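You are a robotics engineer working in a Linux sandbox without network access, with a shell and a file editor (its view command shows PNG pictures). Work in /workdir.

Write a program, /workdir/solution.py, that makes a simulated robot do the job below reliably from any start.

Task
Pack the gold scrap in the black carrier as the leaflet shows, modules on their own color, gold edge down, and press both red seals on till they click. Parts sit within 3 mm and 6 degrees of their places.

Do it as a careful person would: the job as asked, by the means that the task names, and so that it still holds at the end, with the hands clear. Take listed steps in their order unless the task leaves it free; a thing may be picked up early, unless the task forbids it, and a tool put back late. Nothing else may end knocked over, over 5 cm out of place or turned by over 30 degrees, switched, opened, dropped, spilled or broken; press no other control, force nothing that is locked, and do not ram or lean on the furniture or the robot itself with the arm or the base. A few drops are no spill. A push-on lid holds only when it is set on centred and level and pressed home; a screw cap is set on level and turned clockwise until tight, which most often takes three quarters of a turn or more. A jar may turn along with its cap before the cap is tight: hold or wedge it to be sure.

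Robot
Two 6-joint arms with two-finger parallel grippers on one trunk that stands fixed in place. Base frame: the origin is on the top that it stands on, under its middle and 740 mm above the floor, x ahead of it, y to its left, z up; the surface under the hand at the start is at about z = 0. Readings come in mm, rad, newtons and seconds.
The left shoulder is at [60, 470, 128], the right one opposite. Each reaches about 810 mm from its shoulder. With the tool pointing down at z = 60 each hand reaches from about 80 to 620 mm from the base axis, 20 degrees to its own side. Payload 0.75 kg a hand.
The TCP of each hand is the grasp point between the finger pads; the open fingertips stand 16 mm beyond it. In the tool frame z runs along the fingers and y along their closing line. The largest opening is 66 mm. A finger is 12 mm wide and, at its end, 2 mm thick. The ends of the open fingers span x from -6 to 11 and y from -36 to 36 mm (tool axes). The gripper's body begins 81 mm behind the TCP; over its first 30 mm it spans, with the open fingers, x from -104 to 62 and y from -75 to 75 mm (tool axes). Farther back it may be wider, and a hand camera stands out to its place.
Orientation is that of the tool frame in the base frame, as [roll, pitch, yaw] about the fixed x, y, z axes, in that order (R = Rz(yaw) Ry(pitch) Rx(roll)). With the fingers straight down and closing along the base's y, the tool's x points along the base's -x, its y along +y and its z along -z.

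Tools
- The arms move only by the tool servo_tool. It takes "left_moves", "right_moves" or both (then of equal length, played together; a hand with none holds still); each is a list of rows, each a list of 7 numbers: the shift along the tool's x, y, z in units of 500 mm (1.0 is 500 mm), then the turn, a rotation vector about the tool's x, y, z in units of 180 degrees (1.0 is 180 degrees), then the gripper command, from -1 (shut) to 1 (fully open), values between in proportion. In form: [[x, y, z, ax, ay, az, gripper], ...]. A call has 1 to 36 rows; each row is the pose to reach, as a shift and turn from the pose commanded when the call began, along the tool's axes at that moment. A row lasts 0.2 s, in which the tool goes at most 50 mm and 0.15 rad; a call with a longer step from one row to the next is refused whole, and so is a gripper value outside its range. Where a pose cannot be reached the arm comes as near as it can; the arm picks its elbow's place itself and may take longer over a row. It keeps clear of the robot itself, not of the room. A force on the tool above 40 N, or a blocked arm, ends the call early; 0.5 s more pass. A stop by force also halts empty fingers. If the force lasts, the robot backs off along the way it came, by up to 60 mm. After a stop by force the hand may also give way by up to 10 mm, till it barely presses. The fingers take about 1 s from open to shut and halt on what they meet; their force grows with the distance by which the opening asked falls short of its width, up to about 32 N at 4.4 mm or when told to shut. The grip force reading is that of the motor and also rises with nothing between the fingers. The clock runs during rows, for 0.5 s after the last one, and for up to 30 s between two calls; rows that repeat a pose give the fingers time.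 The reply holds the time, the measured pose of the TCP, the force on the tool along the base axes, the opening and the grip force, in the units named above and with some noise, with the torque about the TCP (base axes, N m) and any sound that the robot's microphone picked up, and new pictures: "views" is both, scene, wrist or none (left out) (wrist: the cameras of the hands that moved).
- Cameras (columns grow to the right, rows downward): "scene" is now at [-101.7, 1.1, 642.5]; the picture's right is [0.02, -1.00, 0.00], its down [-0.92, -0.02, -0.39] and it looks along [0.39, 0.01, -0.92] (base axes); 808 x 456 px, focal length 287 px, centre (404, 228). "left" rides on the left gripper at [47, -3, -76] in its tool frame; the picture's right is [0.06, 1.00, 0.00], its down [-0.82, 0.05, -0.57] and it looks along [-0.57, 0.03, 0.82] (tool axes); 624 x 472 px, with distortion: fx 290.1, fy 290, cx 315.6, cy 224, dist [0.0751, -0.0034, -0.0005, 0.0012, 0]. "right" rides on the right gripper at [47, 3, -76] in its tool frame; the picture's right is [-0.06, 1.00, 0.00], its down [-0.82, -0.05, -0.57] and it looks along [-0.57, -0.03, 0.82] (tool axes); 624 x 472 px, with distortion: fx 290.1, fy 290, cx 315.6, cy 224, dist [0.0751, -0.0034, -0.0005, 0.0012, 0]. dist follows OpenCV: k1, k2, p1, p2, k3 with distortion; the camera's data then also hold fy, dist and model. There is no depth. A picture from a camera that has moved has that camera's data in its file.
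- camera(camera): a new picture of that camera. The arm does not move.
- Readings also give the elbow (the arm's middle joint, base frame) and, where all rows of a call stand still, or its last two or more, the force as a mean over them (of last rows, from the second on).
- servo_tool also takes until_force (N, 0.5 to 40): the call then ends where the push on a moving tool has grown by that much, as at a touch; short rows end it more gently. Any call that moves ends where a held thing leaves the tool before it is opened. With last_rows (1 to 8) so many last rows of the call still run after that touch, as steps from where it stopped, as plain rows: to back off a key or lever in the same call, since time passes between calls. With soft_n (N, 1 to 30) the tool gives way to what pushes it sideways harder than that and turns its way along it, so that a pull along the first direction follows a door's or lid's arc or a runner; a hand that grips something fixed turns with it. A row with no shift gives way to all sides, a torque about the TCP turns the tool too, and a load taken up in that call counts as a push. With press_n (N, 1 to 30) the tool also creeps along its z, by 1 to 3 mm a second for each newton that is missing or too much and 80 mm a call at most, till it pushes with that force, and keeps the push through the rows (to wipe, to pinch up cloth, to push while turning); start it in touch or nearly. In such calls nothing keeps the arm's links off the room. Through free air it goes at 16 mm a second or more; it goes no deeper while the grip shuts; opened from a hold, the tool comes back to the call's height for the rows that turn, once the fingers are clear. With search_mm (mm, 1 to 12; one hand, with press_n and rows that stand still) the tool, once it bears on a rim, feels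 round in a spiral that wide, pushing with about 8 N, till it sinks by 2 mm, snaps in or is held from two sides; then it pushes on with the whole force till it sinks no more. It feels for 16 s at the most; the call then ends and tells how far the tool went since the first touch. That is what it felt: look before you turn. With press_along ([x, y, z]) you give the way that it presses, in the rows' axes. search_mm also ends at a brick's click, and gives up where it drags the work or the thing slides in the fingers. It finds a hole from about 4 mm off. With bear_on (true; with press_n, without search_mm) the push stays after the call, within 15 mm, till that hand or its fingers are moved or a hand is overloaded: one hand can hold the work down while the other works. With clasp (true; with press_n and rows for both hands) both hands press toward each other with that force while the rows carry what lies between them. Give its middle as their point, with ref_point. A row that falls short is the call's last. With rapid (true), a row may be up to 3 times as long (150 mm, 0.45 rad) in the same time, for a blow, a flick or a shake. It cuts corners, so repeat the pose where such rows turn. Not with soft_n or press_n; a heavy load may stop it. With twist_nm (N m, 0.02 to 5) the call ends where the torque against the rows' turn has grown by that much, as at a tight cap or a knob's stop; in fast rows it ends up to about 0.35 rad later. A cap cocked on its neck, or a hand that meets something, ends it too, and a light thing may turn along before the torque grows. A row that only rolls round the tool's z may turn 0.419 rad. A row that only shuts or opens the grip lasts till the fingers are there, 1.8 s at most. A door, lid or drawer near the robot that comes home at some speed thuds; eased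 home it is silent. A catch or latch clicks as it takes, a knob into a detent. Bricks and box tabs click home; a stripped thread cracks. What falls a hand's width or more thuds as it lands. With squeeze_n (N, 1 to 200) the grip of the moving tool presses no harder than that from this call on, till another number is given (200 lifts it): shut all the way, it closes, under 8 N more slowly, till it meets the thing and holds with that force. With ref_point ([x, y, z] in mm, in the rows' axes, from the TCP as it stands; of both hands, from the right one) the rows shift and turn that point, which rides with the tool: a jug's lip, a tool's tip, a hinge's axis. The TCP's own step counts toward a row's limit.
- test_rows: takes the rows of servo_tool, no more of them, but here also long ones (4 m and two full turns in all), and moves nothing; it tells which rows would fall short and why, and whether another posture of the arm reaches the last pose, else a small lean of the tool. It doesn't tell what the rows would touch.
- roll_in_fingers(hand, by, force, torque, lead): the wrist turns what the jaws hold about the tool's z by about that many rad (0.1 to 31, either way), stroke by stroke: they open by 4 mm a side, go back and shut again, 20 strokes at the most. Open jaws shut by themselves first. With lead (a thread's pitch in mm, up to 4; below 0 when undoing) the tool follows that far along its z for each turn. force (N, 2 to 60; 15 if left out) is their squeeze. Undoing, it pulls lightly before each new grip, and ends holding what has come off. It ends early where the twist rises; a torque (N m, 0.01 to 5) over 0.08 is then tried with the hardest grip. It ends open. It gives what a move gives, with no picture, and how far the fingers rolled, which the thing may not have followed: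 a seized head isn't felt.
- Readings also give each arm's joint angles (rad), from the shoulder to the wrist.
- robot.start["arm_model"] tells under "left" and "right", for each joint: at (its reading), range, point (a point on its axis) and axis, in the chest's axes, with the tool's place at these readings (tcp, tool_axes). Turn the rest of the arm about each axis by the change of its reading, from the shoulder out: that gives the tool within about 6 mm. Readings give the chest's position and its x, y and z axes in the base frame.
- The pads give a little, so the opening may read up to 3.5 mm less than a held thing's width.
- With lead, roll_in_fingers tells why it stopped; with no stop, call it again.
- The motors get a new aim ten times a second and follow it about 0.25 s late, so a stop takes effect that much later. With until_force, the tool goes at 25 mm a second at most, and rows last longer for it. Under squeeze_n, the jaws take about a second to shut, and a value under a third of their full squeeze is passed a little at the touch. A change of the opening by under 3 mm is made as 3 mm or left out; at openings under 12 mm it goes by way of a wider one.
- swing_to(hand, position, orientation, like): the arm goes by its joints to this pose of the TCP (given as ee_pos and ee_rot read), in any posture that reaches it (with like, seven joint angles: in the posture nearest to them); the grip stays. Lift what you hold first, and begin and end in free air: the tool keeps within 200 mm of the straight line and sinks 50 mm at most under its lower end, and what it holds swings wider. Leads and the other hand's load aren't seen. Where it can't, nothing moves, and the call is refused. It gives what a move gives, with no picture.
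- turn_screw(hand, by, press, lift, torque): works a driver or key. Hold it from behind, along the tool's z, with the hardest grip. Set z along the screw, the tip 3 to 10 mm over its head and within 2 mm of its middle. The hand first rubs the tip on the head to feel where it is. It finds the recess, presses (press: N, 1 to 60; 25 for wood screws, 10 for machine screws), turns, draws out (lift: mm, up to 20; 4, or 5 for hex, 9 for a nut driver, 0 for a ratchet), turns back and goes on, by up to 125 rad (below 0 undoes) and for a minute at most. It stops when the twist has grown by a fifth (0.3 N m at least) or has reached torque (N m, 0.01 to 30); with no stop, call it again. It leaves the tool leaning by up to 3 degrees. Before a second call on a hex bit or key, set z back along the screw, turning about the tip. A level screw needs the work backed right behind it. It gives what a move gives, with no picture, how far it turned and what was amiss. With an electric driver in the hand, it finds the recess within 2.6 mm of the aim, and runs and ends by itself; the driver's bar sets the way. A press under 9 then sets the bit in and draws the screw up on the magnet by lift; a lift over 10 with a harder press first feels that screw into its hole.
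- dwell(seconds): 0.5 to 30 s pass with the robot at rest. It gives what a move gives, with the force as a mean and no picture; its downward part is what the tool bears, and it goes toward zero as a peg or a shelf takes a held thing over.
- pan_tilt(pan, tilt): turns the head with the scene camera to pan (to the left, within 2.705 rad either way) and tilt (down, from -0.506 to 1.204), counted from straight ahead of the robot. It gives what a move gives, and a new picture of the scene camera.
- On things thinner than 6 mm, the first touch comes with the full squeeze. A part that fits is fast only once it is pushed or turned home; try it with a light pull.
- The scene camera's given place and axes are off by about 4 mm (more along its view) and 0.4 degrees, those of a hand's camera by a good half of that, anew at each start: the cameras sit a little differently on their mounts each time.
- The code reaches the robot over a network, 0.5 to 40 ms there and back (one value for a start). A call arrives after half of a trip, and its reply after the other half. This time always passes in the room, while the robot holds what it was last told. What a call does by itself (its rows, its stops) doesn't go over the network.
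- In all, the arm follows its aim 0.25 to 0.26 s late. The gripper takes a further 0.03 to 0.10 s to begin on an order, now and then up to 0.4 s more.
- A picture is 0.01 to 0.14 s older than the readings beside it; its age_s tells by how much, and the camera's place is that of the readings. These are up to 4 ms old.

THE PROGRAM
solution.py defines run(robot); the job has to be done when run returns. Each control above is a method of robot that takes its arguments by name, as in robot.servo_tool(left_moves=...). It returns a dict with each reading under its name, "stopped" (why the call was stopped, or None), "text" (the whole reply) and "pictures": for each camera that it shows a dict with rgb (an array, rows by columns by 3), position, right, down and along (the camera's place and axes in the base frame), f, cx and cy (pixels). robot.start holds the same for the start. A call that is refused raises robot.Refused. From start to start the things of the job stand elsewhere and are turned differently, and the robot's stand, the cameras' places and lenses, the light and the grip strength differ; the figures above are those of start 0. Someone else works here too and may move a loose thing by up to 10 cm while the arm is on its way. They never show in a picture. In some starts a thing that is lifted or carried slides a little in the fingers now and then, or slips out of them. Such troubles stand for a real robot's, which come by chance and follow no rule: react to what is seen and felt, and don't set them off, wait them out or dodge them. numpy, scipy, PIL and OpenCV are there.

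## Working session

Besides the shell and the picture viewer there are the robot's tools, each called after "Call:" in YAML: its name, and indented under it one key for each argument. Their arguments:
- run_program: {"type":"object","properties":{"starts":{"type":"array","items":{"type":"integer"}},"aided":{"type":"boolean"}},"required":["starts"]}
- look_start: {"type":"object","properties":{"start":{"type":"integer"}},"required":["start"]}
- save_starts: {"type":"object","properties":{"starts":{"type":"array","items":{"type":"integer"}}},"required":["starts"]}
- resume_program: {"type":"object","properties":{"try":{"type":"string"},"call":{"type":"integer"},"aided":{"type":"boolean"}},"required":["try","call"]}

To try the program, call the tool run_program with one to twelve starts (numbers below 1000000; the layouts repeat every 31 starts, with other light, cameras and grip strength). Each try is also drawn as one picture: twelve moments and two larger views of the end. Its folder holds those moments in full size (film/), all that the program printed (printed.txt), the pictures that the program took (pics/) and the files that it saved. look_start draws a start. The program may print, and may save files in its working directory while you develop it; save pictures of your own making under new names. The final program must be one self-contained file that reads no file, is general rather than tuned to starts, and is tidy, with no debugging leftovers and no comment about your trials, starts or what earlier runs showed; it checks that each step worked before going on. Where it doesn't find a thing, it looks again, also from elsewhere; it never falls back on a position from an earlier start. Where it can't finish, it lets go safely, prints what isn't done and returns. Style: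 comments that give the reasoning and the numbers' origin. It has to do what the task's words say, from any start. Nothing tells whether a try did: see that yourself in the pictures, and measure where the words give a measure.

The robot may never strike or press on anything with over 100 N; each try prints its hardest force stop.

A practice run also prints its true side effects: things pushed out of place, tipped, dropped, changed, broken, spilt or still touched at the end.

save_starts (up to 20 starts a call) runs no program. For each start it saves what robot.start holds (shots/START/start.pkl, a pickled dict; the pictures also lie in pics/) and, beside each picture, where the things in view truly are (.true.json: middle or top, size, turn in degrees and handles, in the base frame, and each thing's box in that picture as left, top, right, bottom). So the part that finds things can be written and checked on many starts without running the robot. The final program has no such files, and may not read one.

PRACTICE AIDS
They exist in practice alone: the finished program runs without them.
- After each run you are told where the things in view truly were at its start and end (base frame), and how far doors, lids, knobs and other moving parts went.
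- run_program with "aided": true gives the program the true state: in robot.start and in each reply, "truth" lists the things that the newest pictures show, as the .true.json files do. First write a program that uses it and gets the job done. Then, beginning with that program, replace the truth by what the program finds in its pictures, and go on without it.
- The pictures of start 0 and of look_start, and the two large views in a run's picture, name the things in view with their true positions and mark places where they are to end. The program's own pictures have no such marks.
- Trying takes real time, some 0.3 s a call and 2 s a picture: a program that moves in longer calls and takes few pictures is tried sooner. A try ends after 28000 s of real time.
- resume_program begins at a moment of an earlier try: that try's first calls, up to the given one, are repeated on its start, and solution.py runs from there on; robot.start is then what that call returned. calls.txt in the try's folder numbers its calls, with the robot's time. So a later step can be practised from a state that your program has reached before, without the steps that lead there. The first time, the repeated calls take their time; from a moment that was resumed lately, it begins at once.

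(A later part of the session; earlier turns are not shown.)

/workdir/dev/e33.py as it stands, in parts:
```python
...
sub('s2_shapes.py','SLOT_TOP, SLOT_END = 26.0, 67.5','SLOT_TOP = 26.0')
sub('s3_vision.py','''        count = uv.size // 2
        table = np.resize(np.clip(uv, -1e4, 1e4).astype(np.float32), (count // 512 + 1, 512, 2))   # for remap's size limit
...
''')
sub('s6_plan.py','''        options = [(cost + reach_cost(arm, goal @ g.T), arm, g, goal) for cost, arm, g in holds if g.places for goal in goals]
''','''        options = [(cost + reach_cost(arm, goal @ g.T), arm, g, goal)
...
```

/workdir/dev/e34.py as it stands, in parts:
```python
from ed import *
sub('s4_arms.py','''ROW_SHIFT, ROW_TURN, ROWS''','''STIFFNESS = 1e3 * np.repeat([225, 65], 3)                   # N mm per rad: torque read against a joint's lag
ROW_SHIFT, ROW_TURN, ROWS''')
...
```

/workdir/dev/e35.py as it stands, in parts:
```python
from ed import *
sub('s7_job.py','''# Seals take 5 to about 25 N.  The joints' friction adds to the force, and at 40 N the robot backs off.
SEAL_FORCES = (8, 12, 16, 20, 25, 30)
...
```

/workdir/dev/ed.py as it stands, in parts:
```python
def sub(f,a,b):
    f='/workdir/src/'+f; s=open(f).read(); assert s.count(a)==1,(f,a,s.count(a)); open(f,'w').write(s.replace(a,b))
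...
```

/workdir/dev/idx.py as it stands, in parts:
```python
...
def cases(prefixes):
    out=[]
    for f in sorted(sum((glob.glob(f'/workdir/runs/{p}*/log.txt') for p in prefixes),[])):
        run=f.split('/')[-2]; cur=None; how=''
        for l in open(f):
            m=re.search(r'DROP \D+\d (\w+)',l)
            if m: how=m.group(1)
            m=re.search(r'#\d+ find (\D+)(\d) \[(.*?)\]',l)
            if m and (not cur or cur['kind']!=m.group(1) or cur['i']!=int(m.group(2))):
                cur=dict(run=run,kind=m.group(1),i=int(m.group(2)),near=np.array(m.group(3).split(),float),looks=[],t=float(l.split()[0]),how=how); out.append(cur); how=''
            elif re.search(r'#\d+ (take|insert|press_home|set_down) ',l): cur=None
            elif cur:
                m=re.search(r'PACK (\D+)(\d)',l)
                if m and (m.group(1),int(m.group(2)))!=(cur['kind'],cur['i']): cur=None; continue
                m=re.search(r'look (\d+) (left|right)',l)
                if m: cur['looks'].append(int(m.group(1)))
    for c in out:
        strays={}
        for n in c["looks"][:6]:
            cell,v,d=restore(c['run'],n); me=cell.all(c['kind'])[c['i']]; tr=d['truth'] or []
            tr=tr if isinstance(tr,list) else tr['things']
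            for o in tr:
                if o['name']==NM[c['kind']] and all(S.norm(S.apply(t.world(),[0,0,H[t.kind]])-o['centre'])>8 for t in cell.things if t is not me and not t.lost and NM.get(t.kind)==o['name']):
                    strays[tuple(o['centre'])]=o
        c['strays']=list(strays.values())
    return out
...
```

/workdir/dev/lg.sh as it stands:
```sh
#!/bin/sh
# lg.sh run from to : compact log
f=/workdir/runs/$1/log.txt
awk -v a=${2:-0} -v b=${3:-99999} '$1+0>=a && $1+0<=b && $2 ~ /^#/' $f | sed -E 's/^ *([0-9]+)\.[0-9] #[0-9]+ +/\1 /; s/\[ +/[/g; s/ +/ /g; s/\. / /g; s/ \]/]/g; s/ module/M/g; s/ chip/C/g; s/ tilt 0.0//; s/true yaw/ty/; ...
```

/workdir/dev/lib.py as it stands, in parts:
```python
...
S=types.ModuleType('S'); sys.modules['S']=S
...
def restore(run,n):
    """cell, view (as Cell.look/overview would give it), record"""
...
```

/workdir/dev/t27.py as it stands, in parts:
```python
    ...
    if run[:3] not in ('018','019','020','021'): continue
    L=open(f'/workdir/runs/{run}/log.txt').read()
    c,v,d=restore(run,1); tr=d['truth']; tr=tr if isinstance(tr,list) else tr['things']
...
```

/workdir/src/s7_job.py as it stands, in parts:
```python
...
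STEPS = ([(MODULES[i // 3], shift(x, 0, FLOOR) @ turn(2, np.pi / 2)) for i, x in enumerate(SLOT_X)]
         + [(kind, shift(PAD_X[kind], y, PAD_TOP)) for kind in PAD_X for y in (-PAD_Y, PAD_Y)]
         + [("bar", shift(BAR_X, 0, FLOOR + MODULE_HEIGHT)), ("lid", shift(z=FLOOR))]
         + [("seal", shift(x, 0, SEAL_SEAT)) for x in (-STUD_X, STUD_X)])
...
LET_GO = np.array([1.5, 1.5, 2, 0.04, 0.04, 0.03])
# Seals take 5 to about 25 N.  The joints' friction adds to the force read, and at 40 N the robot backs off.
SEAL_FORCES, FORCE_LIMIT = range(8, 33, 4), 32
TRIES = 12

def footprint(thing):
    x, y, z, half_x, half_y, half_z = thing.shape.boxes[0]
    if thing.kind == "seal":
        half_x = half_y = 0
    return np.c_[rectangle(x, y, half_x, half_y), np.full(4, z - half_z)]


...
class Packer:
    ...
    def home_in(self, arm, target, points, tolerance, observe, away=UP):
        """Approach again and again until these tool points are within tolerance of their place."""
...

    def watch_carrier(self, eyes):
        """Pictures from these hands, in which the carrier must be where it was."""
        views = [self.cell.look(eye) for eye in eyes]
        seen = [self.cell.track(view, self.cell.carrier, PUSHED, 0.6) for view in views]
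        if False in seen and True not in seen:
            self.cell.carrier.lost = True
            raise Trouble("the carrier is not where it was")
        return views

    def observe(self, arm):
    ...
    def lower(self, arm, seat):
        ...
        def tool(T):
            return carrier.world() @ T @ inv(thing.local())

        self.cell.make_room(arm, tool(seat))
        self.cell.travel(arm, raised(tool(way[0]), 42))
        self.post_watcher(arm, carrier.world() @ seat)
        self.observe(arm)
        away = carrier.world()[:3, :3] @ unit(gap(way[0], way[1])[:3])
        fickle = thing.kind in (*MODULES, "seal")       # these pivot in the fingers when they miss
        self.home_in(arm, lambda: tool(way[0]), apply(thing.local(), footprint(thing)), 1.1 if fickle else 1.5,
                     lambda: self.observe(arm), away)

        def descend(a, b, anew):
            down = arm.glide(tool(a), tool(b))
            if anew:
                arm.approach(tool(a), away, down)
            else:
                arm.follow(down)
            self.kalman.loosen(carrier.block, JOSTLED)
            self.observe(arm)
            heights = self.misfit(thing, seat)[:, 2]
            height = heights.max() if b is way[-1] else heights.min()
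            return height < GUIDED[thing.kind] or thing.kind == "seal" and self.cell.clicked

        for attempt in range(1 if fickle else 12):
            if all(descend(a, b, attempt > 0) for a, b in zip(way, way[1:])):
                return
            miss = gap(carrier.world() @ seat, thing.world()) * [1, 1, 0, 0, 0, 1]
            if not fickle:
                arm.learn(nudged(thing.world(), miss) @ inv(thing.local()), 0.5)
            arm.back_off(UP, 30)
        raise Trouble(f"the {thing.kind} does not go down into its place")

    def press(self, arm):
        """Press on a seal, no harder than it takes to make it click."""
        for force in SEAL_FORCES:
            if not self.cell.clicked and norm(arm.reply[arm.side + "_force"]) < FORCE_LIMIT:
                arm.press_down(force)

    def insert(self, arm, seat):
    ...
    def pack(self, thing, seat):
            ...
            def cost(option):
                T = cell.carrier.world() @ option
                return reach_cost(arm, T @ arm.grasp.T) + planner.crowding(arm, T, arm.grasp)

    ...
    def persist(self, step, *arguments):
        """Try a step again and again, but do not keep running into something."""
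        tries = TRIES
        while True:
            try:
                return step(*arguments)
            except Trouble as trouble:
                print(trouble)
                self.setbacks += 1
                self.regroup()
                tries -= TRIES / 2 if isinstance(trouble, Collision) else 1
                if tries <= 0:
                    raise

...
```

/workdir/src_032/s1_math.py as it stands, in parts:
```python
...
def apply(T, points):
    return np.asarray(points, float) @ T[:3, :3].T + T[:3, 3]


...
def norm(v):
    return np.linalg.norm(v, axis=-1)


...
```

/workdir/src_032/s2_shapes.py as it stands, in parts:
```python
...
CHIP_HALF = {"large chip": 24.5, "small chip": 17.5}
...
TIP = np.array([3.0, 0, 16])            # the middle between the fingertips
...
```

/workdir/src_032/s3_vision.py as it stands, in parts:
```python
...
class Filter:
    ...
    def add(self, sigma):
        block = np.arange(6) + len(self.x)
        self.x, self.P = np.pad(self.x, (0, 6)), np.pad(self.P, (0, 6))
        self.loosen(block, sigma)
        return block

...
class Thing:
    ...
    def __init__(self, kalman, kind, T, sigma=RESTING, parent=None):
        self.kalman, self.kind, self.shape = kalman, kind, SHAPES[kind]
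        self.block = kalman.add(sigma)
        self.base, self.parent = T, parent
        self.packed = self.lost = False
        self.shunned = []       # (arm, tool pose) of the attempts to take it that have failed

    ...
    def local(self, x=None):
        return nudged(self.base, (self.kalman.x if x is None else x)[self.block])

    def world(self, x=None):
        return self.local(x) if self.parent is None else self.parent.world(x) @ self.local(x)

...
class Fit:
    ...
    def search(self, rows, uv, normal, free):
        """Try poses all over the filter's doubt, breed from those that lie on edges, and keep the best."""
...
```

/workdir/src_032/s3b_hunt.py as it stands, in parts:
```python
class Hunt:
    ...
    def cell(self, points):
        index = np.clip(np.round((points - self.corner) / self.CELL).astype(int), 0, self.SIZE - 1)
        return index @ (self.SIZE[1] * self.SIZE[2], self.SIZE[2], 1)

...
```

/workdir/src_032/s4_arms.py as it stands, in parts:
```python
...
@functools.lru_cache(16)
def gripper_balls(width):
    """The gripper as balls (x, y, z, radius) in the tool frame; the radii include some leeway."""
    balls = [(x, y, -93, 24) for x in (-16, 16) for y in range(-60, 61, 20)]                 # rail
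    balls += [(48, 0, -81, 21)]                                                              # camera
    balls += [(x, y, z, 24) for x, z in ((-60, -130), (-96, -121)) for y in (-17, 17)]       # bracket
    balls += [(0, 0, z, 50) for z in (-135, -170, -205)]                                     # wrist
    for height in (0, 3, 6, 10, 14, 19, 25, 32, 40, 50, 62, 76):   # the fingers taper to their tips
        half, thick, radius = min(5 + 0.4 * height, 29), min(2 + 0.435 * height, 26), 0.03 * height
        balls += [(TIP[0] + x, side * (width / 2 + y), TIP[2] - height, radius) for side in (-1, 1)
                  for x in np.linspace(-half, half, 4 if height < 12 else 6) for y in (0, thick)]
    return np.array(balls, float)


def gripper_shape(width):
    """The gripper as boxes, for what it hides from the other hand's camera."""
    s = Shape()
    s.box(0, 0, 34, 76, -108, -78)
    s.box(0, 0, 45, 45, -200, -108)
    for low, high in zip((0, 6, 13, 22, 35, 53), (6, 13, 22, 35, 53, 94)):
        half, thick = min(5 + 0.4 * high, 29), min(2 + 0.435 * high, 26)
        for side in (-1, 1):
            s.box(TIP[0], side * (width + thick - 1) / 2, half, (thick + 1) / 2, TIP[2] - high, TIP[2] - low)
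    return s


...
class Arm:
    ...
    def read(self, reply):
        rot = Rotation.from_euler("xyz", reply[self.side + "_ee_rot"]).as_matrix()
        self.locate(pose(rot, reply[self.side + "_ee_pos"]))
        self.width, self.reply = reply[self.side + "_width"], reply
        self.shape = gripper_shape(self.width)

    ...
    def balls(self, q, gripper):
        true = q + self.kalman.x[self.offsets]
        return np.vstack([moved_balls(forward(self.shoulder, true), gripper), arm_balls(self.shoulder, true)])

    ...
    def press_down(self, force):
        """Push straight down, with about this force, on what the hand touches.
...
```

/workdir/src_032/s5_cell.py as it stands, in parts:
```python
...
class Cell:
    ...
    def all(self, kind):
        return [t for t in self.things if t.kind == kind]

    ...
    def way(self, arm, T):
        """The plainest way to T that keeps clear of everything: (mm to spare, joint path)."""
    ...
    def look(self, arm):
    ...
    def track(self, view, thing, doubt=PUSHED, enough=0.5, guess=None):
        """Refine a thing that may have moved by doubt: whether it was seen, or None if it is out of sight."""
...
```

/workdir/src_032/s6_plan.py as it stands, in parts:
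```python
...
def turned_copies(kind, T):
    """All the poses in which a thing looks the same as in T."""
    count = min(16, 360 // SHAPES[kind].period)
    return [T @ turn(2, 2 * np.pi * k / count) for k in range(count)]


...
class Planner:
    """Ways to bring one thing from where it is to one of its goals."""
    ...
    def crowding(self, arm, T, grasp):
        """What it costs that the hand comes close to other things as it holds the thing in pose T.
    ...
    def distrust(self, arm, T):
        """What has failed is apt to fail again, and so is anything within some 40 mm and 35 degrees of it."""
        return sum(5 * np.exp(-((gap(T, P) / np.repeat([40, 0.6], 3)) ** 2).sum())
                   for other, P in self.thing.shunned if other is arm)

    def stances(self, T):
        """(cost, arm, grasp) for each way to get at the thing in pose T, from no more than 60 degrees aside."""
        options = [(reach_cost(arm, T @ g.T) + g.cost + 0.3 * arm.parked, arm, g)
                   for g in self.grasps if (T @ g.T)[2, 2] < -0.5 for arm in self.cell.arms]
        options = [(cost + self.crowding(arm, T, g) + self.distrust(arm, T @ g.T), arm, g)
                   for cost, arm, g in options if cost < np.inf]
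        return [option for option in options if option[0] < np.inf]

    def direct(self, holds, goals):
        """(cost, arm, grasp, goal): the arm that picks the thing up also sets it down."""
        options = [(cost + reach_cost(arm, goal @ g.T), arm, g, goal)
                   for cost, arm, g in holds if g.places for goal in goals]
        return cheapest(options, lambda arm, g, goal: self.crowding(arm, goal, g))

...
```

View /workdir/v/a.png

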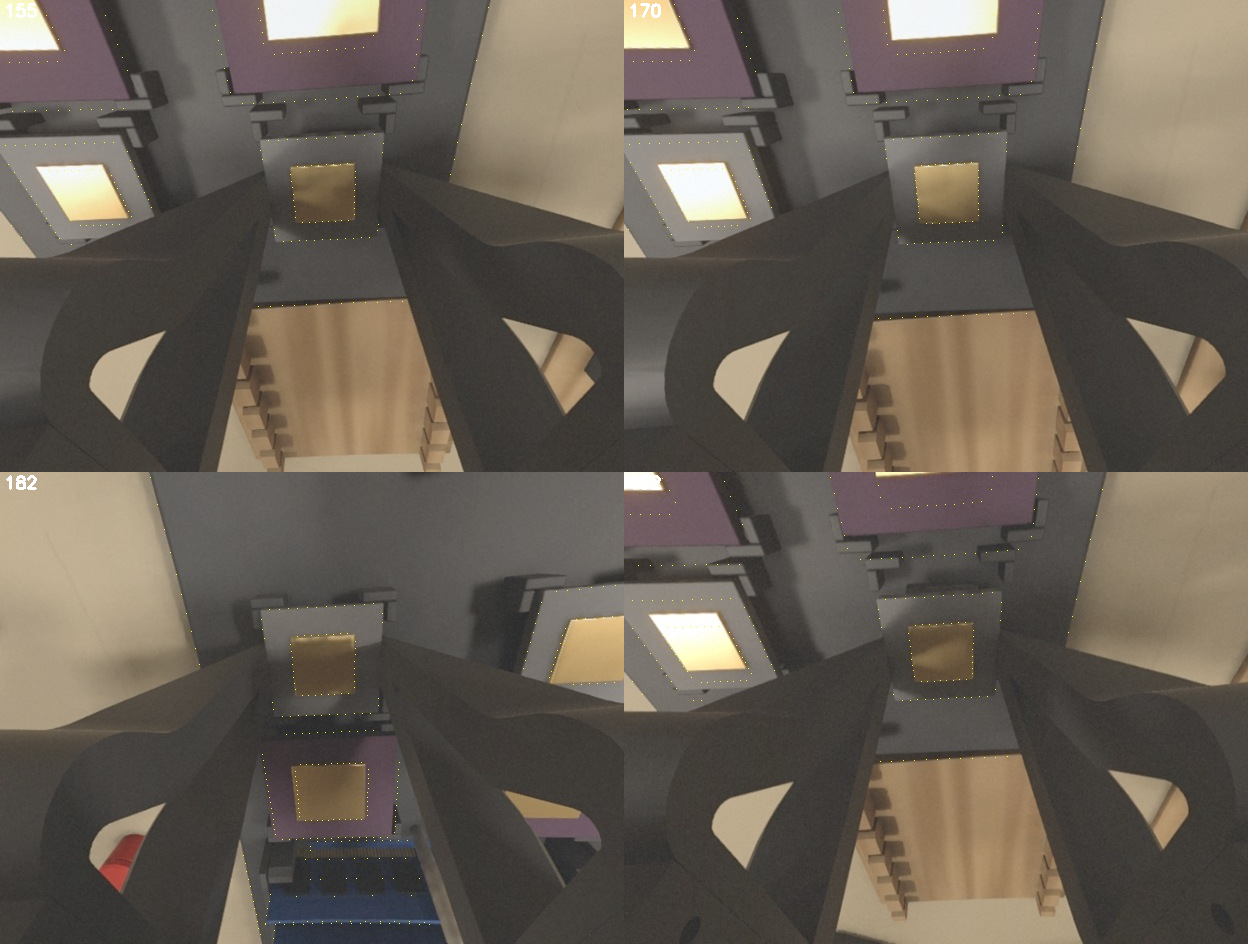

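```bash
cd /workdir && W=175 dev/lg.sh 033_start125 110 340 | grep -E 'PACK|take|insert|misfit|TROUBLE|release|set_down|hand_over|plan|FOUND' ; W=175 dev/lg.sh 033_start125 150 165 | grep -E 'ok|look'
```

```text
123 insert right [-100 0 8.] yaw -90.0
157 misfit [-0.5 -0.4 14.1] z [18.8 18.8 9.4 9.4] F [1.2, 4.4, -0.6] w 2.9 aim-q [0 -1.8 -1.4]
160 misfit [1.1 3.3 15.1] z [17.7 17.7 12.5 12.5] F [-3.2, -4.1, 2.2] w 3.2 aim-q [-0.7 -0.9 -17.5]
162 TROUBLE the greenM does not go down into its place
162 PACK greenM2 [-100 0 8.] yaw 90.0
162 plan direct 1 0.0
162 insert right [-100 0 8.] yaw -90.0
189 misfit [-0.9 -0.2 13.7] z [18.6 18.6 8.9 8.9] F [1.9, 3.8, -0.7] w 2.9 aim-q [0.6 -2.2 -0.9]
192 misfit [1 3.1 14.7] z [17.6 17.6 11.8 11.8] F [-2.6, -4.6, 3.1] w 3.2 aim-q [-0.6 -0.3 -16.8]
194 TROUBLE the greenM does not go down into its place
194 PACK greenM2 [-100 0 8.] yaw 90.0
194 plan direct 1 0.0
194 insert right [-100 0 8.] yaw -90.0
227 misfit [-0.7 -0.4 14.4] z [19.4 19.3 9.5 9.5] F [2.0, 5.1, -0.2] w 2.9 aim-q [0.3 -2 -1.6]
230 misfit [1.2 4 14.3] z [17.5 17.5 11.1 11.1] F [-2.0, -5.2, 2.2] w 3.2 aim-q [-0.4 -1 -16.3]
232 TROUBLE the greenM does not go down into its place
232 PACK greenM2 [-100 0 8.] yaw 90.0
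232 plan resting 1 12.1
232 set_down right [99.2 -220.1 3.4] yaw 179.9 tilt 2.9
252 release right
280 FOUND greenM2 v3 2.0/0.67 2.0/0.67 1.9/0.66 1.9/0.66 1.8/0.65 [98.4 -219.9 0] yaw -0.2 ERR [2.4 3.1 0] ty 90.0 tilt 0
280 plan direct 108 1.4
280 take right greenM2 G([-32 0 21.] z [0.5 0 -0.87] x [-0.87 0 -0.5]) [0 0 1.]
302 insert right [-100 0 8.] yaw -90.0
333 misfit [-0.8 -0.4 14.1] z [18.9 18.9 9.4 9.4] F [1.5, 4.3, -0.6] w 2.9 aim-q [0.5 -2 -1.3]
336 misfit [0.7 0.5 7.6] z [8.4 8.4 6.9 6.9] F [-2.9, -4.7, 1.0] w 2.9 aim-q [-0.2 1.3 -11]
336 release right
155 look 24 left
155 look 25 right
155 ok carrier0 275/275e13.9s0.5 [165.6 174.6 -0] yaw 171.3 ERR [0.6 5.6 -0] ty 171.0 tilt 0
155 ok carrier0 319/324e12.5s0.4 [165.6 174.6 -0] yaw 171.3 ERR [0.6 5.6 -0] ty 171.0 tilt 0
155 ok greenM2 83/90e4.0s0.8 83/90e4.0s0.3 70/87e3.1s2.6 [265 164.5 34.8] yaw 81.5 tilt 4.0 nudge [-0.5 0.06 0.41 -0.05 -0.15 0.05] ERR [0.9 5.4 -0.3] ty -9.0 tilt 4
157 look 26 left
157 look 27 right
157 ok carrier0 275/275e14.6s0.4 [165.7 174.6 -0] yaw 171.3 ERR [0.8 5.6 -0] ty 171.0 tilt 0
157 ok carrier0 255/262e10.9s0.5 [165.7 174.5 -0] yaw 171.3 ERR [0.7 5.5 -0] ty 171.0 tilt 0
157 ok greenM2 89/98e4.4s0.6 89/98e4.4s0.3 71/100e2.5s2.6 [264.1 159 22] yaw 81.2 tilt 4.1 nudge [-0.35 0.05 0.44 -0.1 -0.09 0.06] ERR [1 4.9 -1] ty -9.0 tilt 4
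160 look 28 left
160 look 29 right
160 ok carrier0 276/276e14.6s0.4 [165.8 174 -0] yaw 171.2 ERR [1.8 5 -0] ty 171.0 tilt 0
160 ok carrier0 258/262e10.8s0.4 [165.7 174.1 -0] yaw 171.2 ERR [1.7 5.1 -0] ty 171.0 tilt 0
160 ok greenM2 93/100e4.4s2.1 [265.7 162 23] yaw 81.4 tilt 2.2 nudge [-0.82 0.06 0.19 -0.12 -0.73 0.09] ERR [0.6 5.5 -1] ty -9.0 tilt 2
165 look 30 left
165 look 31 right
165 ok carrier0 301/301e15.3s0.8 [165.7 174 -0] yaw 171.2 ERR [1.8 5 -0] ty 171.0 tilt 0
165 ok carrier0 321/331e14.0s0.6 [165.8 174.1 -0] yaw 171.2 ERR [1.8 5.1 -0] ty 171.0 tilt 0
165 ok greenM2 86/96e4.4s0.9 87/97e4.6s0.3 60/80e3.1s2.6 [265.3 161.9 61.1] yaw 81.1 tilt 2.7 nudge [-0.94 0.03 0.27 -0.14 -0.93 0.09] ERR [1.2 5.2 -0.9] ty -9.0 tilt 3
```

```bash
cd /workdir/dev && cat ed.py && cat > e36.py <<'E'
from ed import *
sub('s4_arms.py','''    for height in (0, 3, 6, 10, 14, 19, 25, 32, 40, 50, 62, 76):   # the fingers taper to their tips
        half, thick, radius = min(5 + 0.4 * height, 29), min(2 + 0.435 * height, 26), 0.03 * height
        balls += [(TIP[0] + x, side * (width / 2 + y), TIP[2] - height, radius) for side in (-1, 1)
                  for x in np.linspace(-half, half, 4 if height < 12 else 6) for y in (0, thick)]
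''','''    for height in (0, 3, 6, 10, 14, 19, 25, 32, 38, 44, 51, 62, 76):   # the fingers taper to their tips
        half, thick, radius = min(5 + 0.4 * height, 29), min(2 + 0.435 * height, 26), 0.03 * height
        # All round the finger, so close that a 6 mm post cannot slip between two balls.
        across, through = np.linspace(-half, half, int(half / 3.5) + 3), np.linspace(0, thick, int(thick / 7) + 2)
        balls += [(TIP[0] + x, side * (width / 2 + y), TIP[2] - height, radius) for side in (-1, 1)
                  for x in across for y in through if abs(x) == half or y in (0, thick)]
''')
sub('s6_plan.py','''                   for other, P in self.thing.shunned if other is arm)
''','''                   for other, P in self.thing.shunned if other is arm)

    def risk(self, arm, T, grasp):
        return self.crowding(arm, T, grasp) + self.distrust(arm, T @ grasp.T)
''')
sub('s6_plan.py','''        options = [(cost + self.crowding(arm, T, g) + self.distrust(arm, T @ g.T), arm, g)
                   for cost, arm, g in options if cost < np.inf]
''','''        options = [(cost + self.risk(arm, T, g), arm, g) for cost, arm, g in options if cost < np.inf]
''')
sub('s6_plan.py','lambda arm, g, goal: self.crowding(arm, goal, g))','lambda arm, g, goal: self.risk(arm, goal, g))')
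sub('s3_vision.py','of the attempts to take it that have failed','of the attempts to take or seat it that have failed')
sub('s7_job.py','planner.crowding(arm, T, arm.grasp)','planner.risk(arm, T, arm.grasp)')
sub('s7_job.py','''# Seals take 5 to about 25 N.  The joints' friction adds to the force read, and at 40 N the robot backs off.
SEAL_FORCES, FORCE_LIMIT = range(8, 33, 4), 32
''','''SEAL_FORCES = range(8, 37, 4)       # seals take 5 to about 25 N, and the joints' friction swallows some
''')
sub('s7_job.py','''        for force in SEAL_FORCES:
            if not self.cell.clicked and norm(arm.reply[arm.side + "_force"]) < FORCE_LIMIT:
                arm.press_down(force)
''','''        limit = 26 if arm.held else 36      # beyond the first it slides in the fingers; at 40 N the robot stops
        with contextlib.suppress(Collision):
            for force in SEAL_FORCES:
                if not self.cell.clicked and norm(arm.reply[arm.side + "_force"]) < limit:
                    arm.press_down(force)
''')
sub('s7_job.py','''    def watch_carrier(self, eyes):
        """Pictures from these hands, in which the carrier must be where it was."""
        views = [self.cell.look(eye) for eye in eyes]
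''','''    def watch_carrier(self, eyes):
        """Pictures from these hands, in which the carrier must be where it was."""
        views = [self.cell.look(eye) for eye in eyes]
        if self.steps[0][0] in CHIP_HALF:
            # From close over a pad, little shows but the carrier's end, and a shadow can pass for that.
            for view, chip in itertools.product(views, self.cell.things):
                if chip.packed and chip.kind in CHIP_HALF:
                    self.cell.track(view, chip, None)
''')
sub('s7_job.py','''        self.home_in(arm, lambda: tool(way[0]), apply(thing.local(), footprint(thing)), 1.1 if fickle else 1.5,
''','''        # Unless it succeeds, this pose is shunned; a fickle part has but one go a time, so it gets a second.
        shunned = list(thing.shunned)
        thing.shunned += [(arm, tool(seat))] * (self.setbacks > 0 or not fickle)
        self.home_in(arm, lambda: tool(way[0]), apply(thing.local(), footprint(thing)), 1.1 if fickle else 1.5,
''')
sub('s7_job.py','''        for attempt in range(1 if fickle else 12):
            if all(descend(a, b, attempt > 0) for a, b in zip(way, way[1:])):
                return
''','''        for attempt in range(1 if fickle else 8):
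            if all(descend(a, b, attempt > 0) for a, b in zip(way, way[1:])):
                thing.shunned = shunned
                return
''')
sub('s7_job.py','tries -= TRIES / 2 if','tries -= TRIES / 3 if')
E
python3 e36.py && cd .. && ./build.sh && cat > dev/t32.py <<'E'
from lib import *
import re,functools
new=S.gripper_balls
g={}; exec(open('/workdir/src_032/s4_arms.py').read().split('def gripper_shape')[0],dict(S.__dict__),g)
old=functools.lru_cache(16)(types.FunctionType(g['gripper_balls'].__wrapped__.__code__,S.__dict__))
print(len(old(30)),len(new(30)))
tt={old:0,new:0}
for d in sys.argv[1:]:
    run=d.rstrip('/').split('/')[-1]; look=None; out=[]; done=set()
    for l in open(f'/workdir/runs/{run}/log.txt'):
        m=re.search(r'look (\d+)',l)
        if m: look=int(m[1])
        m=re.search(r'PACK (\D+)(\d) ',l)
        if not m or m[0] in done: continue
        done.add(m[0]); step=len(done)-1
        c,v,dd=restore(run,look); t=c.all(m[1])[int(m[2])]; seat=S.STEPS[step][1]
        if t.lost: continue
        r=[]
        for f in (old,new):
            S.gripper_balls=f; t0=time.time()
            p=S.Planner(c,t); goals=S.turned_copies(t.kind,c.carrier.world()@seat); b=p.direct(p.holds,goals); tt[f]+=time.time()-t0
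            r.append(None if not b else (round(b[0],1),b[1].side[0],int(round(np.degrees(np.arccos(-b[2].T[2,2])))),b[2],b[3]))
        same=r[0] and r[1] and r[0][3] is r[1][3] and np.allclose(r[0][4],r[1][4])
        if (r[0] or r[1]) and (not same or r[1][0]-r[0][0]>1):
            extra=''
            if r[0] and not same:
                a=c.arms[r[0][1]=='r']; extra=f"(old way now +{p.crowding(a,r[0][4],r[0][3]):.1f})"
            out.append(f"{step}:{m[1][:7]} {r[0] and r[0][:3]}->{r[1] and r[1][:3]}{'=' if same else extra}")
    print(run,'; '.join(out).replace('np.float64','').replace("'",''),flush=True)
print(list(tt.values()))
E
cd dev && (python3 t32.py ../runs/033_start12[4-9] ../runs/033_start130 ../runs/028_start10[0-4] > /tmp/a.txt & python3 t32.py ../runs/032_start1* > /tmp/b.txt; wait); cat /tmp/a.txt /tmp/b.txt
```

```text
def sub(f,a,b):
    f='/workdir/src/'+f; s=open(f).read(); assert s.count(a)==1,(f,a,s.count(a)); open(f,'w').write(s.replace(a,b))
def between(f,a,b,new):
    f='/workdir/src/'+f; s=open(f).read(); i=s.index(a); j=s.index(b,i) if b else len(s); open(f,'w').write(s[:i]+new+s[j:])
2344 solution.py
278 474
033_start124 
033_start125 
033_start126 
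033_start127 
033_start128 
033_start129 5:blue mo ((6.3), r, 30)->((6.6), r, 10)(old way now +45.7)
033_start130 
028_start100 6:large c ((0.4), r, 10)->((1.7), r, 10)(old way now +1.3); 7:large c ((0.2), r, 10)->((0.2), r, 0)(old way now +1.5)
028_start101 
028_start102 
028_start103 
028_start104 
[54.195525884628296, 78.37172651290894]
278 474
032_start112 12:seal ((0.2), l, 10)->((0.2), l, 10)(old way now +0.0)
032_start113 
032_start114 
032_start115 
032_start116 
032_start117 
032_start118 
032_start119 
032_start120 
032_start121 
032_start122 
032_start123 
[56.7706573009491, 80.71314239501953]
```

```bash
cd /workdir; ls; wc -l src/*.py; cat dev/t31.py; cat dev/t32.py
```

```text
__pycache__
build.sh
dev
layouts.txt
pics
runs
shots
solution.py
src
src_013
src_017
src_018
src_019
src_024
src_028
src_032
start0
v
   137 src/s1_math.py
   281 src/s2_shapes.py
   383 src/s3_vision.py
   170 src/s3b_hunt.py
   229 src/s4_arms.py
   360 src/s5_cell.py
   204 src/s6_plan.py
   478 src/s7_job.py
  2242 total
from lib import *
c,v,d=restore('033_start125',186); arm=c.arms[0]; t=arm.held
ob=c.obstacles(without=[t])
def dense(width):
    b=[]
    for h in np.arange(0,77,1.):
        half,thick=min(5+.4*h,29),min(2+.435*h,26)
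        b+=[(3+x,s*(width/2+y),16-h,0) for s in(-1,1) for x in np.linspace(-half,half,25) for y in np.linspace(0,thick,14)]
    return np.array(b)
for n in (182,183,184,185,186,190,191,192,193):
    c,v,d=restore('033_start125',n); arm=c.arms[0]; t=arm.held; ob=c.obstacles(without=[t])
    T=arm.world(); B=S.moved_balls(T,dense(arm.width))
    post=S.apply(c.carrier.world(),[13,0,52]); p=S.apply(S.inv(T),post)
    h=16-p[2]
    print(n,'sparse',round(ob.clearance(S.moved_balls(T,S.gripper_balls(arm.width))),1),'dense',round(ob.clearance(B),1),'post top in tool: x-3',(p[0]-3).round(1),'y from pad',(abs(p[1])-arm.width/2).round(1),'h',h.round(1),'half',(5+.4*h).round(1),'thick',(2+.435*h).round(1))
from lib import *
import re,functools
new=S.gripper_balls
g={}; exec(open('/workdir/src_032/s4_arms.py').read().split('def gripper_shape')[0],dict(S.__dict__),g)
old=functools.lru_cache(16)(types.FunctionType(g['gripper_balls'].__wrapped__.__code__,S.__dict__))
print(len(old(30)),len(new(30)))
tt={old:0,new:0}
for d in sys.argv[1:]:
    run=d.rstrip('/').split('/')[-1]; look=None; out=[]; done=set()
    for l in open(f'/workdir/runs/{run}/log.txt'):
        m=re.search(r'look (\d+)',l)
        if m: look=int(m[1])
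        m=re.search(r'PACK (\D+)(\d) ',l)
        if not m or m[0] in done: continue
        done.add(m[0]); step=len(done)-1
        c,v,dd=restore(run,look); t=c.all(m[1])[int(m[2])]; seat=S.STEPS[step][1]
        if t.lost: continue
        r=[]
        for f in (old,new):
            S.gripper_balls=f; t0=time.time()
            p=S.Planner(c,t); goals=S.turned_copies(t.kind,c.carrier.world()@seat); b=p.direct(p.holds,goals); tt[f]+=time.time()-t0
            r.append(None if not b else (round(b[0],1),b[1].side[0],int(round(np.degrees(np.arccos(-b[2].T[2,2])))),b[2],b[3]))
        same=r[0] and r[1] and r[0][3] is r[1][3] and np.allclose(r[0][4],r[1][4])
        if (r[0] or r[1]) and (not same or r[1][0]-r[0][0]>1):
            extra=''
            if r[0] and not same:
                a=c.arms[r[0][1]=='r']; extra=f"(old way now +{p.crowding(a,r[0][4],r[0][3]):.1f})"
            out.append(f"{step}:{m[1][:7]} {r[0] and r[0][:3]}->{r[1] and r[1][:3]}{'=' if same else extra}")
    print(run,'; '.join(out).replace('np.float64','').replace("'",''),flush=True)
print(list(tt.values()))
```

```bash
cd /workdir; cat src/s6_plan.py
```

```text
# ----------------------------------------------------------------------------
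# Choosing arms and grasps
# ----------------------------------------------------------------------------
HOVER = 60.0                        # this far above a grasp or a seat, a load clears the carrier's posts
LEANS = np.arange(-50, 51, 10) * DEG       # the steepest serve only to turn a fallen thing over


class Grasp:
    """A pinch: the tool's pose in the thing's frame, and the opening before and after."""

    def __init__(self, tips, facing, lean, width, opening, cost=0.0, places=True):
        # Leaning lowers one corner of the 10 mm wide tips, so they are raised by as much.
        self.T = shift(*tips) @ facing @ shift(z=-5 * abs(np.sin(lean))) @ turn(1, lean) @ shift(*-TIP)
        self.width, self.opening, self.cost = width, opening, cost + (lean / (25 * DEG)) ** 2
        self.places = places and abs(lean) < 45 * DEG       # whether the thing can be seated from this grasp
        self.on_rim = width < 5     # a module then shows its own hand's camera too little to be tracked


def side_grasps(places_x, depths, height):
    """For a long thing that has fallen on its side: across its height, to be passed to the other hand."""
    return [Grasp((x, side * depth, height / 2), turn(0, side * np.pi / 2) @ turn(2, half) @ DOWN, lean,
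                  height, height + play, depths[0] - depth + 12 - play, places=False)
            for x, depth, side, half, lean, play
            in itertools.product(places_x, depths, (-1, 1), (0, np.pi), LEANS[1::2], (12, 7))]


@functools.lru_cache(None)
def grasps(kind):
    quarters, over = [turn(2, k * np.pi / 2) @ DOWN for k in range(4)], turn(0, np.pi)
    if kind in MODULES:
        # On the bare strip under the top edge, and off the middle: there the fingers miss the
        # posts, and the camera can see the near end.  Neighbours stand 20 mm apart.
        return [Grasp((x, 0, MODULE_HEIGHT - 11), facing, lean, 3.0, 16, (abs(x) - 32) / 30, x * facing[0, 0] > 0)
                for x, facing, lean in itertools.product((-54, -44, -32, 32, 44, 54), quarters[::2], LEANS[1:-1])
                ] + side_grasps((-55, -30, 0, 30, 55), (3, 1, -1), MODULE_HEIGHT)
    if kind in CHIP_HALF:           # as deep as whatever the chip lies on allows; from below if it is upside down
        width = 2 * CHIP_HALF[kind]
        return [Grasp((0, 0, z), side @ facing, lean, width, width + play, cost + 11 - play, side is EYE)
                for z, side, cost in ((1.2, EYE, 0), (3.5, EYE, 3.5), (6.5, over, 0))
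                for facing, lean, play in itertools.product(quarters, LEANS, (11, 6))]
    if kind == "seal":
        return [Grasp((0, 0, z), side @ turn(2, k * np.pi / 8) @ DOWN, lean, 2 * SEAL_RADIUS, 32, 0, side is EYE)
                for z, side in ((7.5, EYE), (9.5, over)) for k in range(16) for lean in LEANS]
    if kind == "bar":               # it is the same upside down
        return ([Grasp((x, 0, 4), facing, lean, 15.8, 34, abs(x) / 8) for x in (0, -40, 40) for facing in quarters[::2]
                 for lean in LEANS] + side_grasps((-50, 50), (4,), BAR_HEIGHT))
    return [Grasp((0, 0, LID_TOP + 3), facing, lean, 18, 34) for facing in quarters[::2] for lean in LEANS]


def turned_copies(kind, T):
    """All the poses in which a thing looks the same as in T."""
    count = min(16, 360 // SHAPES[kind].period)
    return [T @ turn(2, 2 * np.pi * k / count) for k in range(count)]


def reach_cost(arm, T):
    return max(strain(arm.joints(T)), strain(arm.joints(raised(T, HOVER))))


def cheapest(options, extra, patience=20000):
    """The best of (cost, ...) options once a slow extra cost is added; None if all are infinite."""
    best = (np.inf, None)
    for option in sorted(options, key=lambda option: option[0])[:patience]:
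        if option[0] >= best[0]:
            break
        cost = option[0] + extra(*option[1:])
        if cost < best[0]:
            best = (cost, *option[1:])
    return best if best[0] < np.inf else None


class Planner:
    """Ways to bring one thing from where it is to one of its goals."""

    def __init__(self, cell, thing):
        self.cell, self.thing, self.grasps = cell, thing, grasps(thing.kind)
        self.obstacles, self.surface = cell.obstacles(without=[thing]), thing.shape.surface(20)
        self.holds = [(0, arm, arm.grasp) for arm in cell.arms if arm.held is thing] or self.stances(thing.world())

    def crowding(self, arm, T, grasp):
        """What it costs that the hand comes close to other things as it holds the thing in pose T.

        The models err on the safe side, so a slight overlap is a last resort rather than ruled out.
        """
        q = arm.joints(T @ grasp.T)
        wide, shut = (self.obstacles.clearance(arm.balls(q, gripper_balls(w))) for w in (grasp.opening, grasp.width))
        overlap = max(0.3 - wide, -shut)
        return np.inf if overlap > 3 else 3 * max(0, 1 - wide / 6) ** 2 + (overlap > 0) * (25 + 5 * overlap)

    def distrust(self, arm, T):
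        """What has failed is apt to fail again, and so is anything within some 40 mm and 35 degrees of it."""
        return sum(5 * np.exp(-((gap(T, P) / np.repeat([40, 0.6], 3)) ** 2).sum())
                   for other, P in self.thing.shunned if other is arm)

    def risk(self, arm, T, grasp):
        return self.crowding(arm, T, grasp) + self.distrust(arm, T @ grasp.T)

    def stances(self, T):
        """(cost, arm, grasp) for each way to get at the thing in pose T, from no more than 60 degrees aside."""
        options = [(reach_cost(arm, T @ g.T) + g.cost + 0.3 * arm.parked, arm, g)
                   for g in self.grasps if (T @ g.T)[2, 2] < -0.5 for arm in self.cell.arms]
        options = [(cost + self.risk(arm, T, g), arm, g) for cost, arm, g in options if cost < np.inf]
        return [option for option in options if option[0] < np.inf]

    def direct(self, holds, goals):
        """(cost, arm, grasp, goal): the arm that picks the thing up also sets it down."""
        options = [(cost + reach_cost(arm, goal @ g.T), arm, g, goal)
                   for cost, arm, g in holds if g.places for goal in goals]
        return cheapest(options, lambda arm, g, goal: self.risk(arm, goal, g))

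    def free_spots(self, apart):
        """Places on the table, so far apart, with room round the thing; those easiest for both arms first."""
        outline = self.thing.shape.surface(10)
        outline = np.c_[outline[:, :2], np.full(len(outline), 30), np.full(len(outline), 28)]
        low = outline - (0, 0, 27, 28)
        spots = [shift(x, y) @ turn(2, a) for x in range(100, 460, 20) for y in range(-500, 501, 20)
                 for a in (0, np.pi / 2)]
        spots = [T for T in spots if self.obstacles.clearance(moved_balls(T, outline)) > 0
                 and self.obstacles.clearance(moved_balls(T, low * (1.5, 1.5, 1, 1))) > 2]
        chosen = []
        for T in sorted(spots, key=lambda T: max(norm(T[:3, 3] - arm.shoulder) for arm in self.cell.arms)):
            if all(norm(T[:3, 3] - P[:3, 3]) > apart or T[0, 0] != P[0, 0] and self.thing.shape.period > 90
                   for P in chosen):
                chosen.append(T)
        return chosen

    def relay(self, goals):
        """(cost, arm, grasp, spot): set it down on a free spot from which either arm can go on."""
        options = []
        for spot in self.free_spots(25)[:30]:
            first = self.direct(self.holds, turned_copies(self.thing.kind, spot))
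            second = first and self.direct(self.stances(spot), goals)
            if second:
                options.append((first[0] + second[0], *first[1:]))
            if len(options) == 6:
                break
        return min(options, key=lambda option: option[0], default=None)

    def laid(self, grasp, lean):
        """(cost, pose) of the thing on the table under a tool that leans so: upright and low is best."""
        middle = self.thing.shape.boxes[0, :3]
        T = pose((DOWN @ turn(1, lean) @ inv(grasp.T))[:3, :3])
        T = shift(*-apply(T, middle)) @ T
        T = raised(T, -apply(T, self.surface)[:, 2].min())
        return 20 * np.arccos(np.clip(T[2, 2], -1, 1)) + apply(T, middle)[2] / 3, T

    def resting(self):
        """(cost, arm, grasp, pose): onto a free spot, so that leaning the tool now and next time sets it upright."""
        # A long thing must lie along its spot; the others may face any way.
        headings = np.arange(0, 360, 180 if self.thing.shape.period > 90 else 30) * DEG
        spots = [spot @ turn(2, heading) for spot in self.free_spots(70)[:12] for heading in headings]

        @functools.lru_cache(None)
        def promise(grasp):
            return min(self.laid(grasp, lean)[0] for lean in LEANS)

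        def placings(cost, arm, grasp, T):
            options = [(cost + reach_cost(arm, spot @ T @ grasp.T), arm, grasp, spot @ T) for spot in spots]
            options = [(cost + self.crowding(arm, P, grasp), arm, grasp, P) for cost, *_, P in options if cost < np.inf]
            return [option for option in options if option[0] < np.inf]

        def onward(_arm, _grasp, T):
            return min((cost + promise(g) for cost, _, g in self.stances(T)), default=200)

        ways = [(cost + extra, arm, grasp, T) for cost, arm, grasp in self.holds
                for extra, T in (self.laid(grasp, lean) for lean in LEANS)]
        ways = (placings(*way) for way in sorted(ways, key=lambda way: way[0])[:200])
        options = sum(itertools.islice(filter(None, ways), 4), [])
        sample = np.random.default_rng(0).permutation(len(options))[:60]       # looking ahead is slow
        return cheapest([options[i] for i in sample], onward)

    def handover(self, goals):
        """(cost, giver, grasp, meeting pose, taker's grasp): pass the thing from hand to hand."""
        takes = [take for goal in goals for take in self.stances(goal) if take[2].places]
        # A taker that does not reach the goal can at least pass it back into a good grasp.
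        takes += [(15 + g.cost, arm, g) for arm in self.cell.arms for g in self.grasps if g.places]

        @functools.lru_cache(None)
        def hand(grasp):
            return moved_balls(grasp.T, gripper_balls(grasp.opening))

        options = [(a + b, giver, give, take) for a, giver, give in sorted(self.holds, key=lambda hold: hold[0])[:80]
                   for b, taker, take in takes if taker is not giver and ball_clearance(hand(give), hand(take)) >= 14]
        best = cheapest(options, lambda *option: (self.meeting(*option) or [np.inf])[0], 500)
        return best and (*best[:3], self.meeting(*best[1:])[1], best[3])

    @functools.lru_cache(None)
    def meeting(self, giver, give, take):
        """(cost, pose of the thing) at which both hands can hold it at ease, low over the table."""
        taker, options = self.cell.other(giver), []
        up = -unit(give.T[:3, 2] + take.T[:3, 2])
        level = pose(Rotation.align_vectors([[0, 0, 1]], [up])[0].as_matrix())
        for x, y, heading in itertools.product((190, 250, 310), (-60, 0, 60), np.arange(0, 360, 20) * DEG):
            T = shift(x, y, 85) @ turn(2, heading) @ level
            postures = giver.joints(raised(T @ give.T, 30)), taker.joints(raised(T @ take.T, 50))
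            options.append((sum(map(strain, postures)), T))

        def extra(T):
            a, b = (arm.balls(arm.joints(T @ g.T), gripper_balls(g.opening))
                    for arm, g in ((giver, give), (taker, take)))
            return 0 if min(ball_clearance(a, b), self.obstacles.clearance(np.vstack([a, b]))) >= 14 else np.inf
        return cheapest(options, extra)
```

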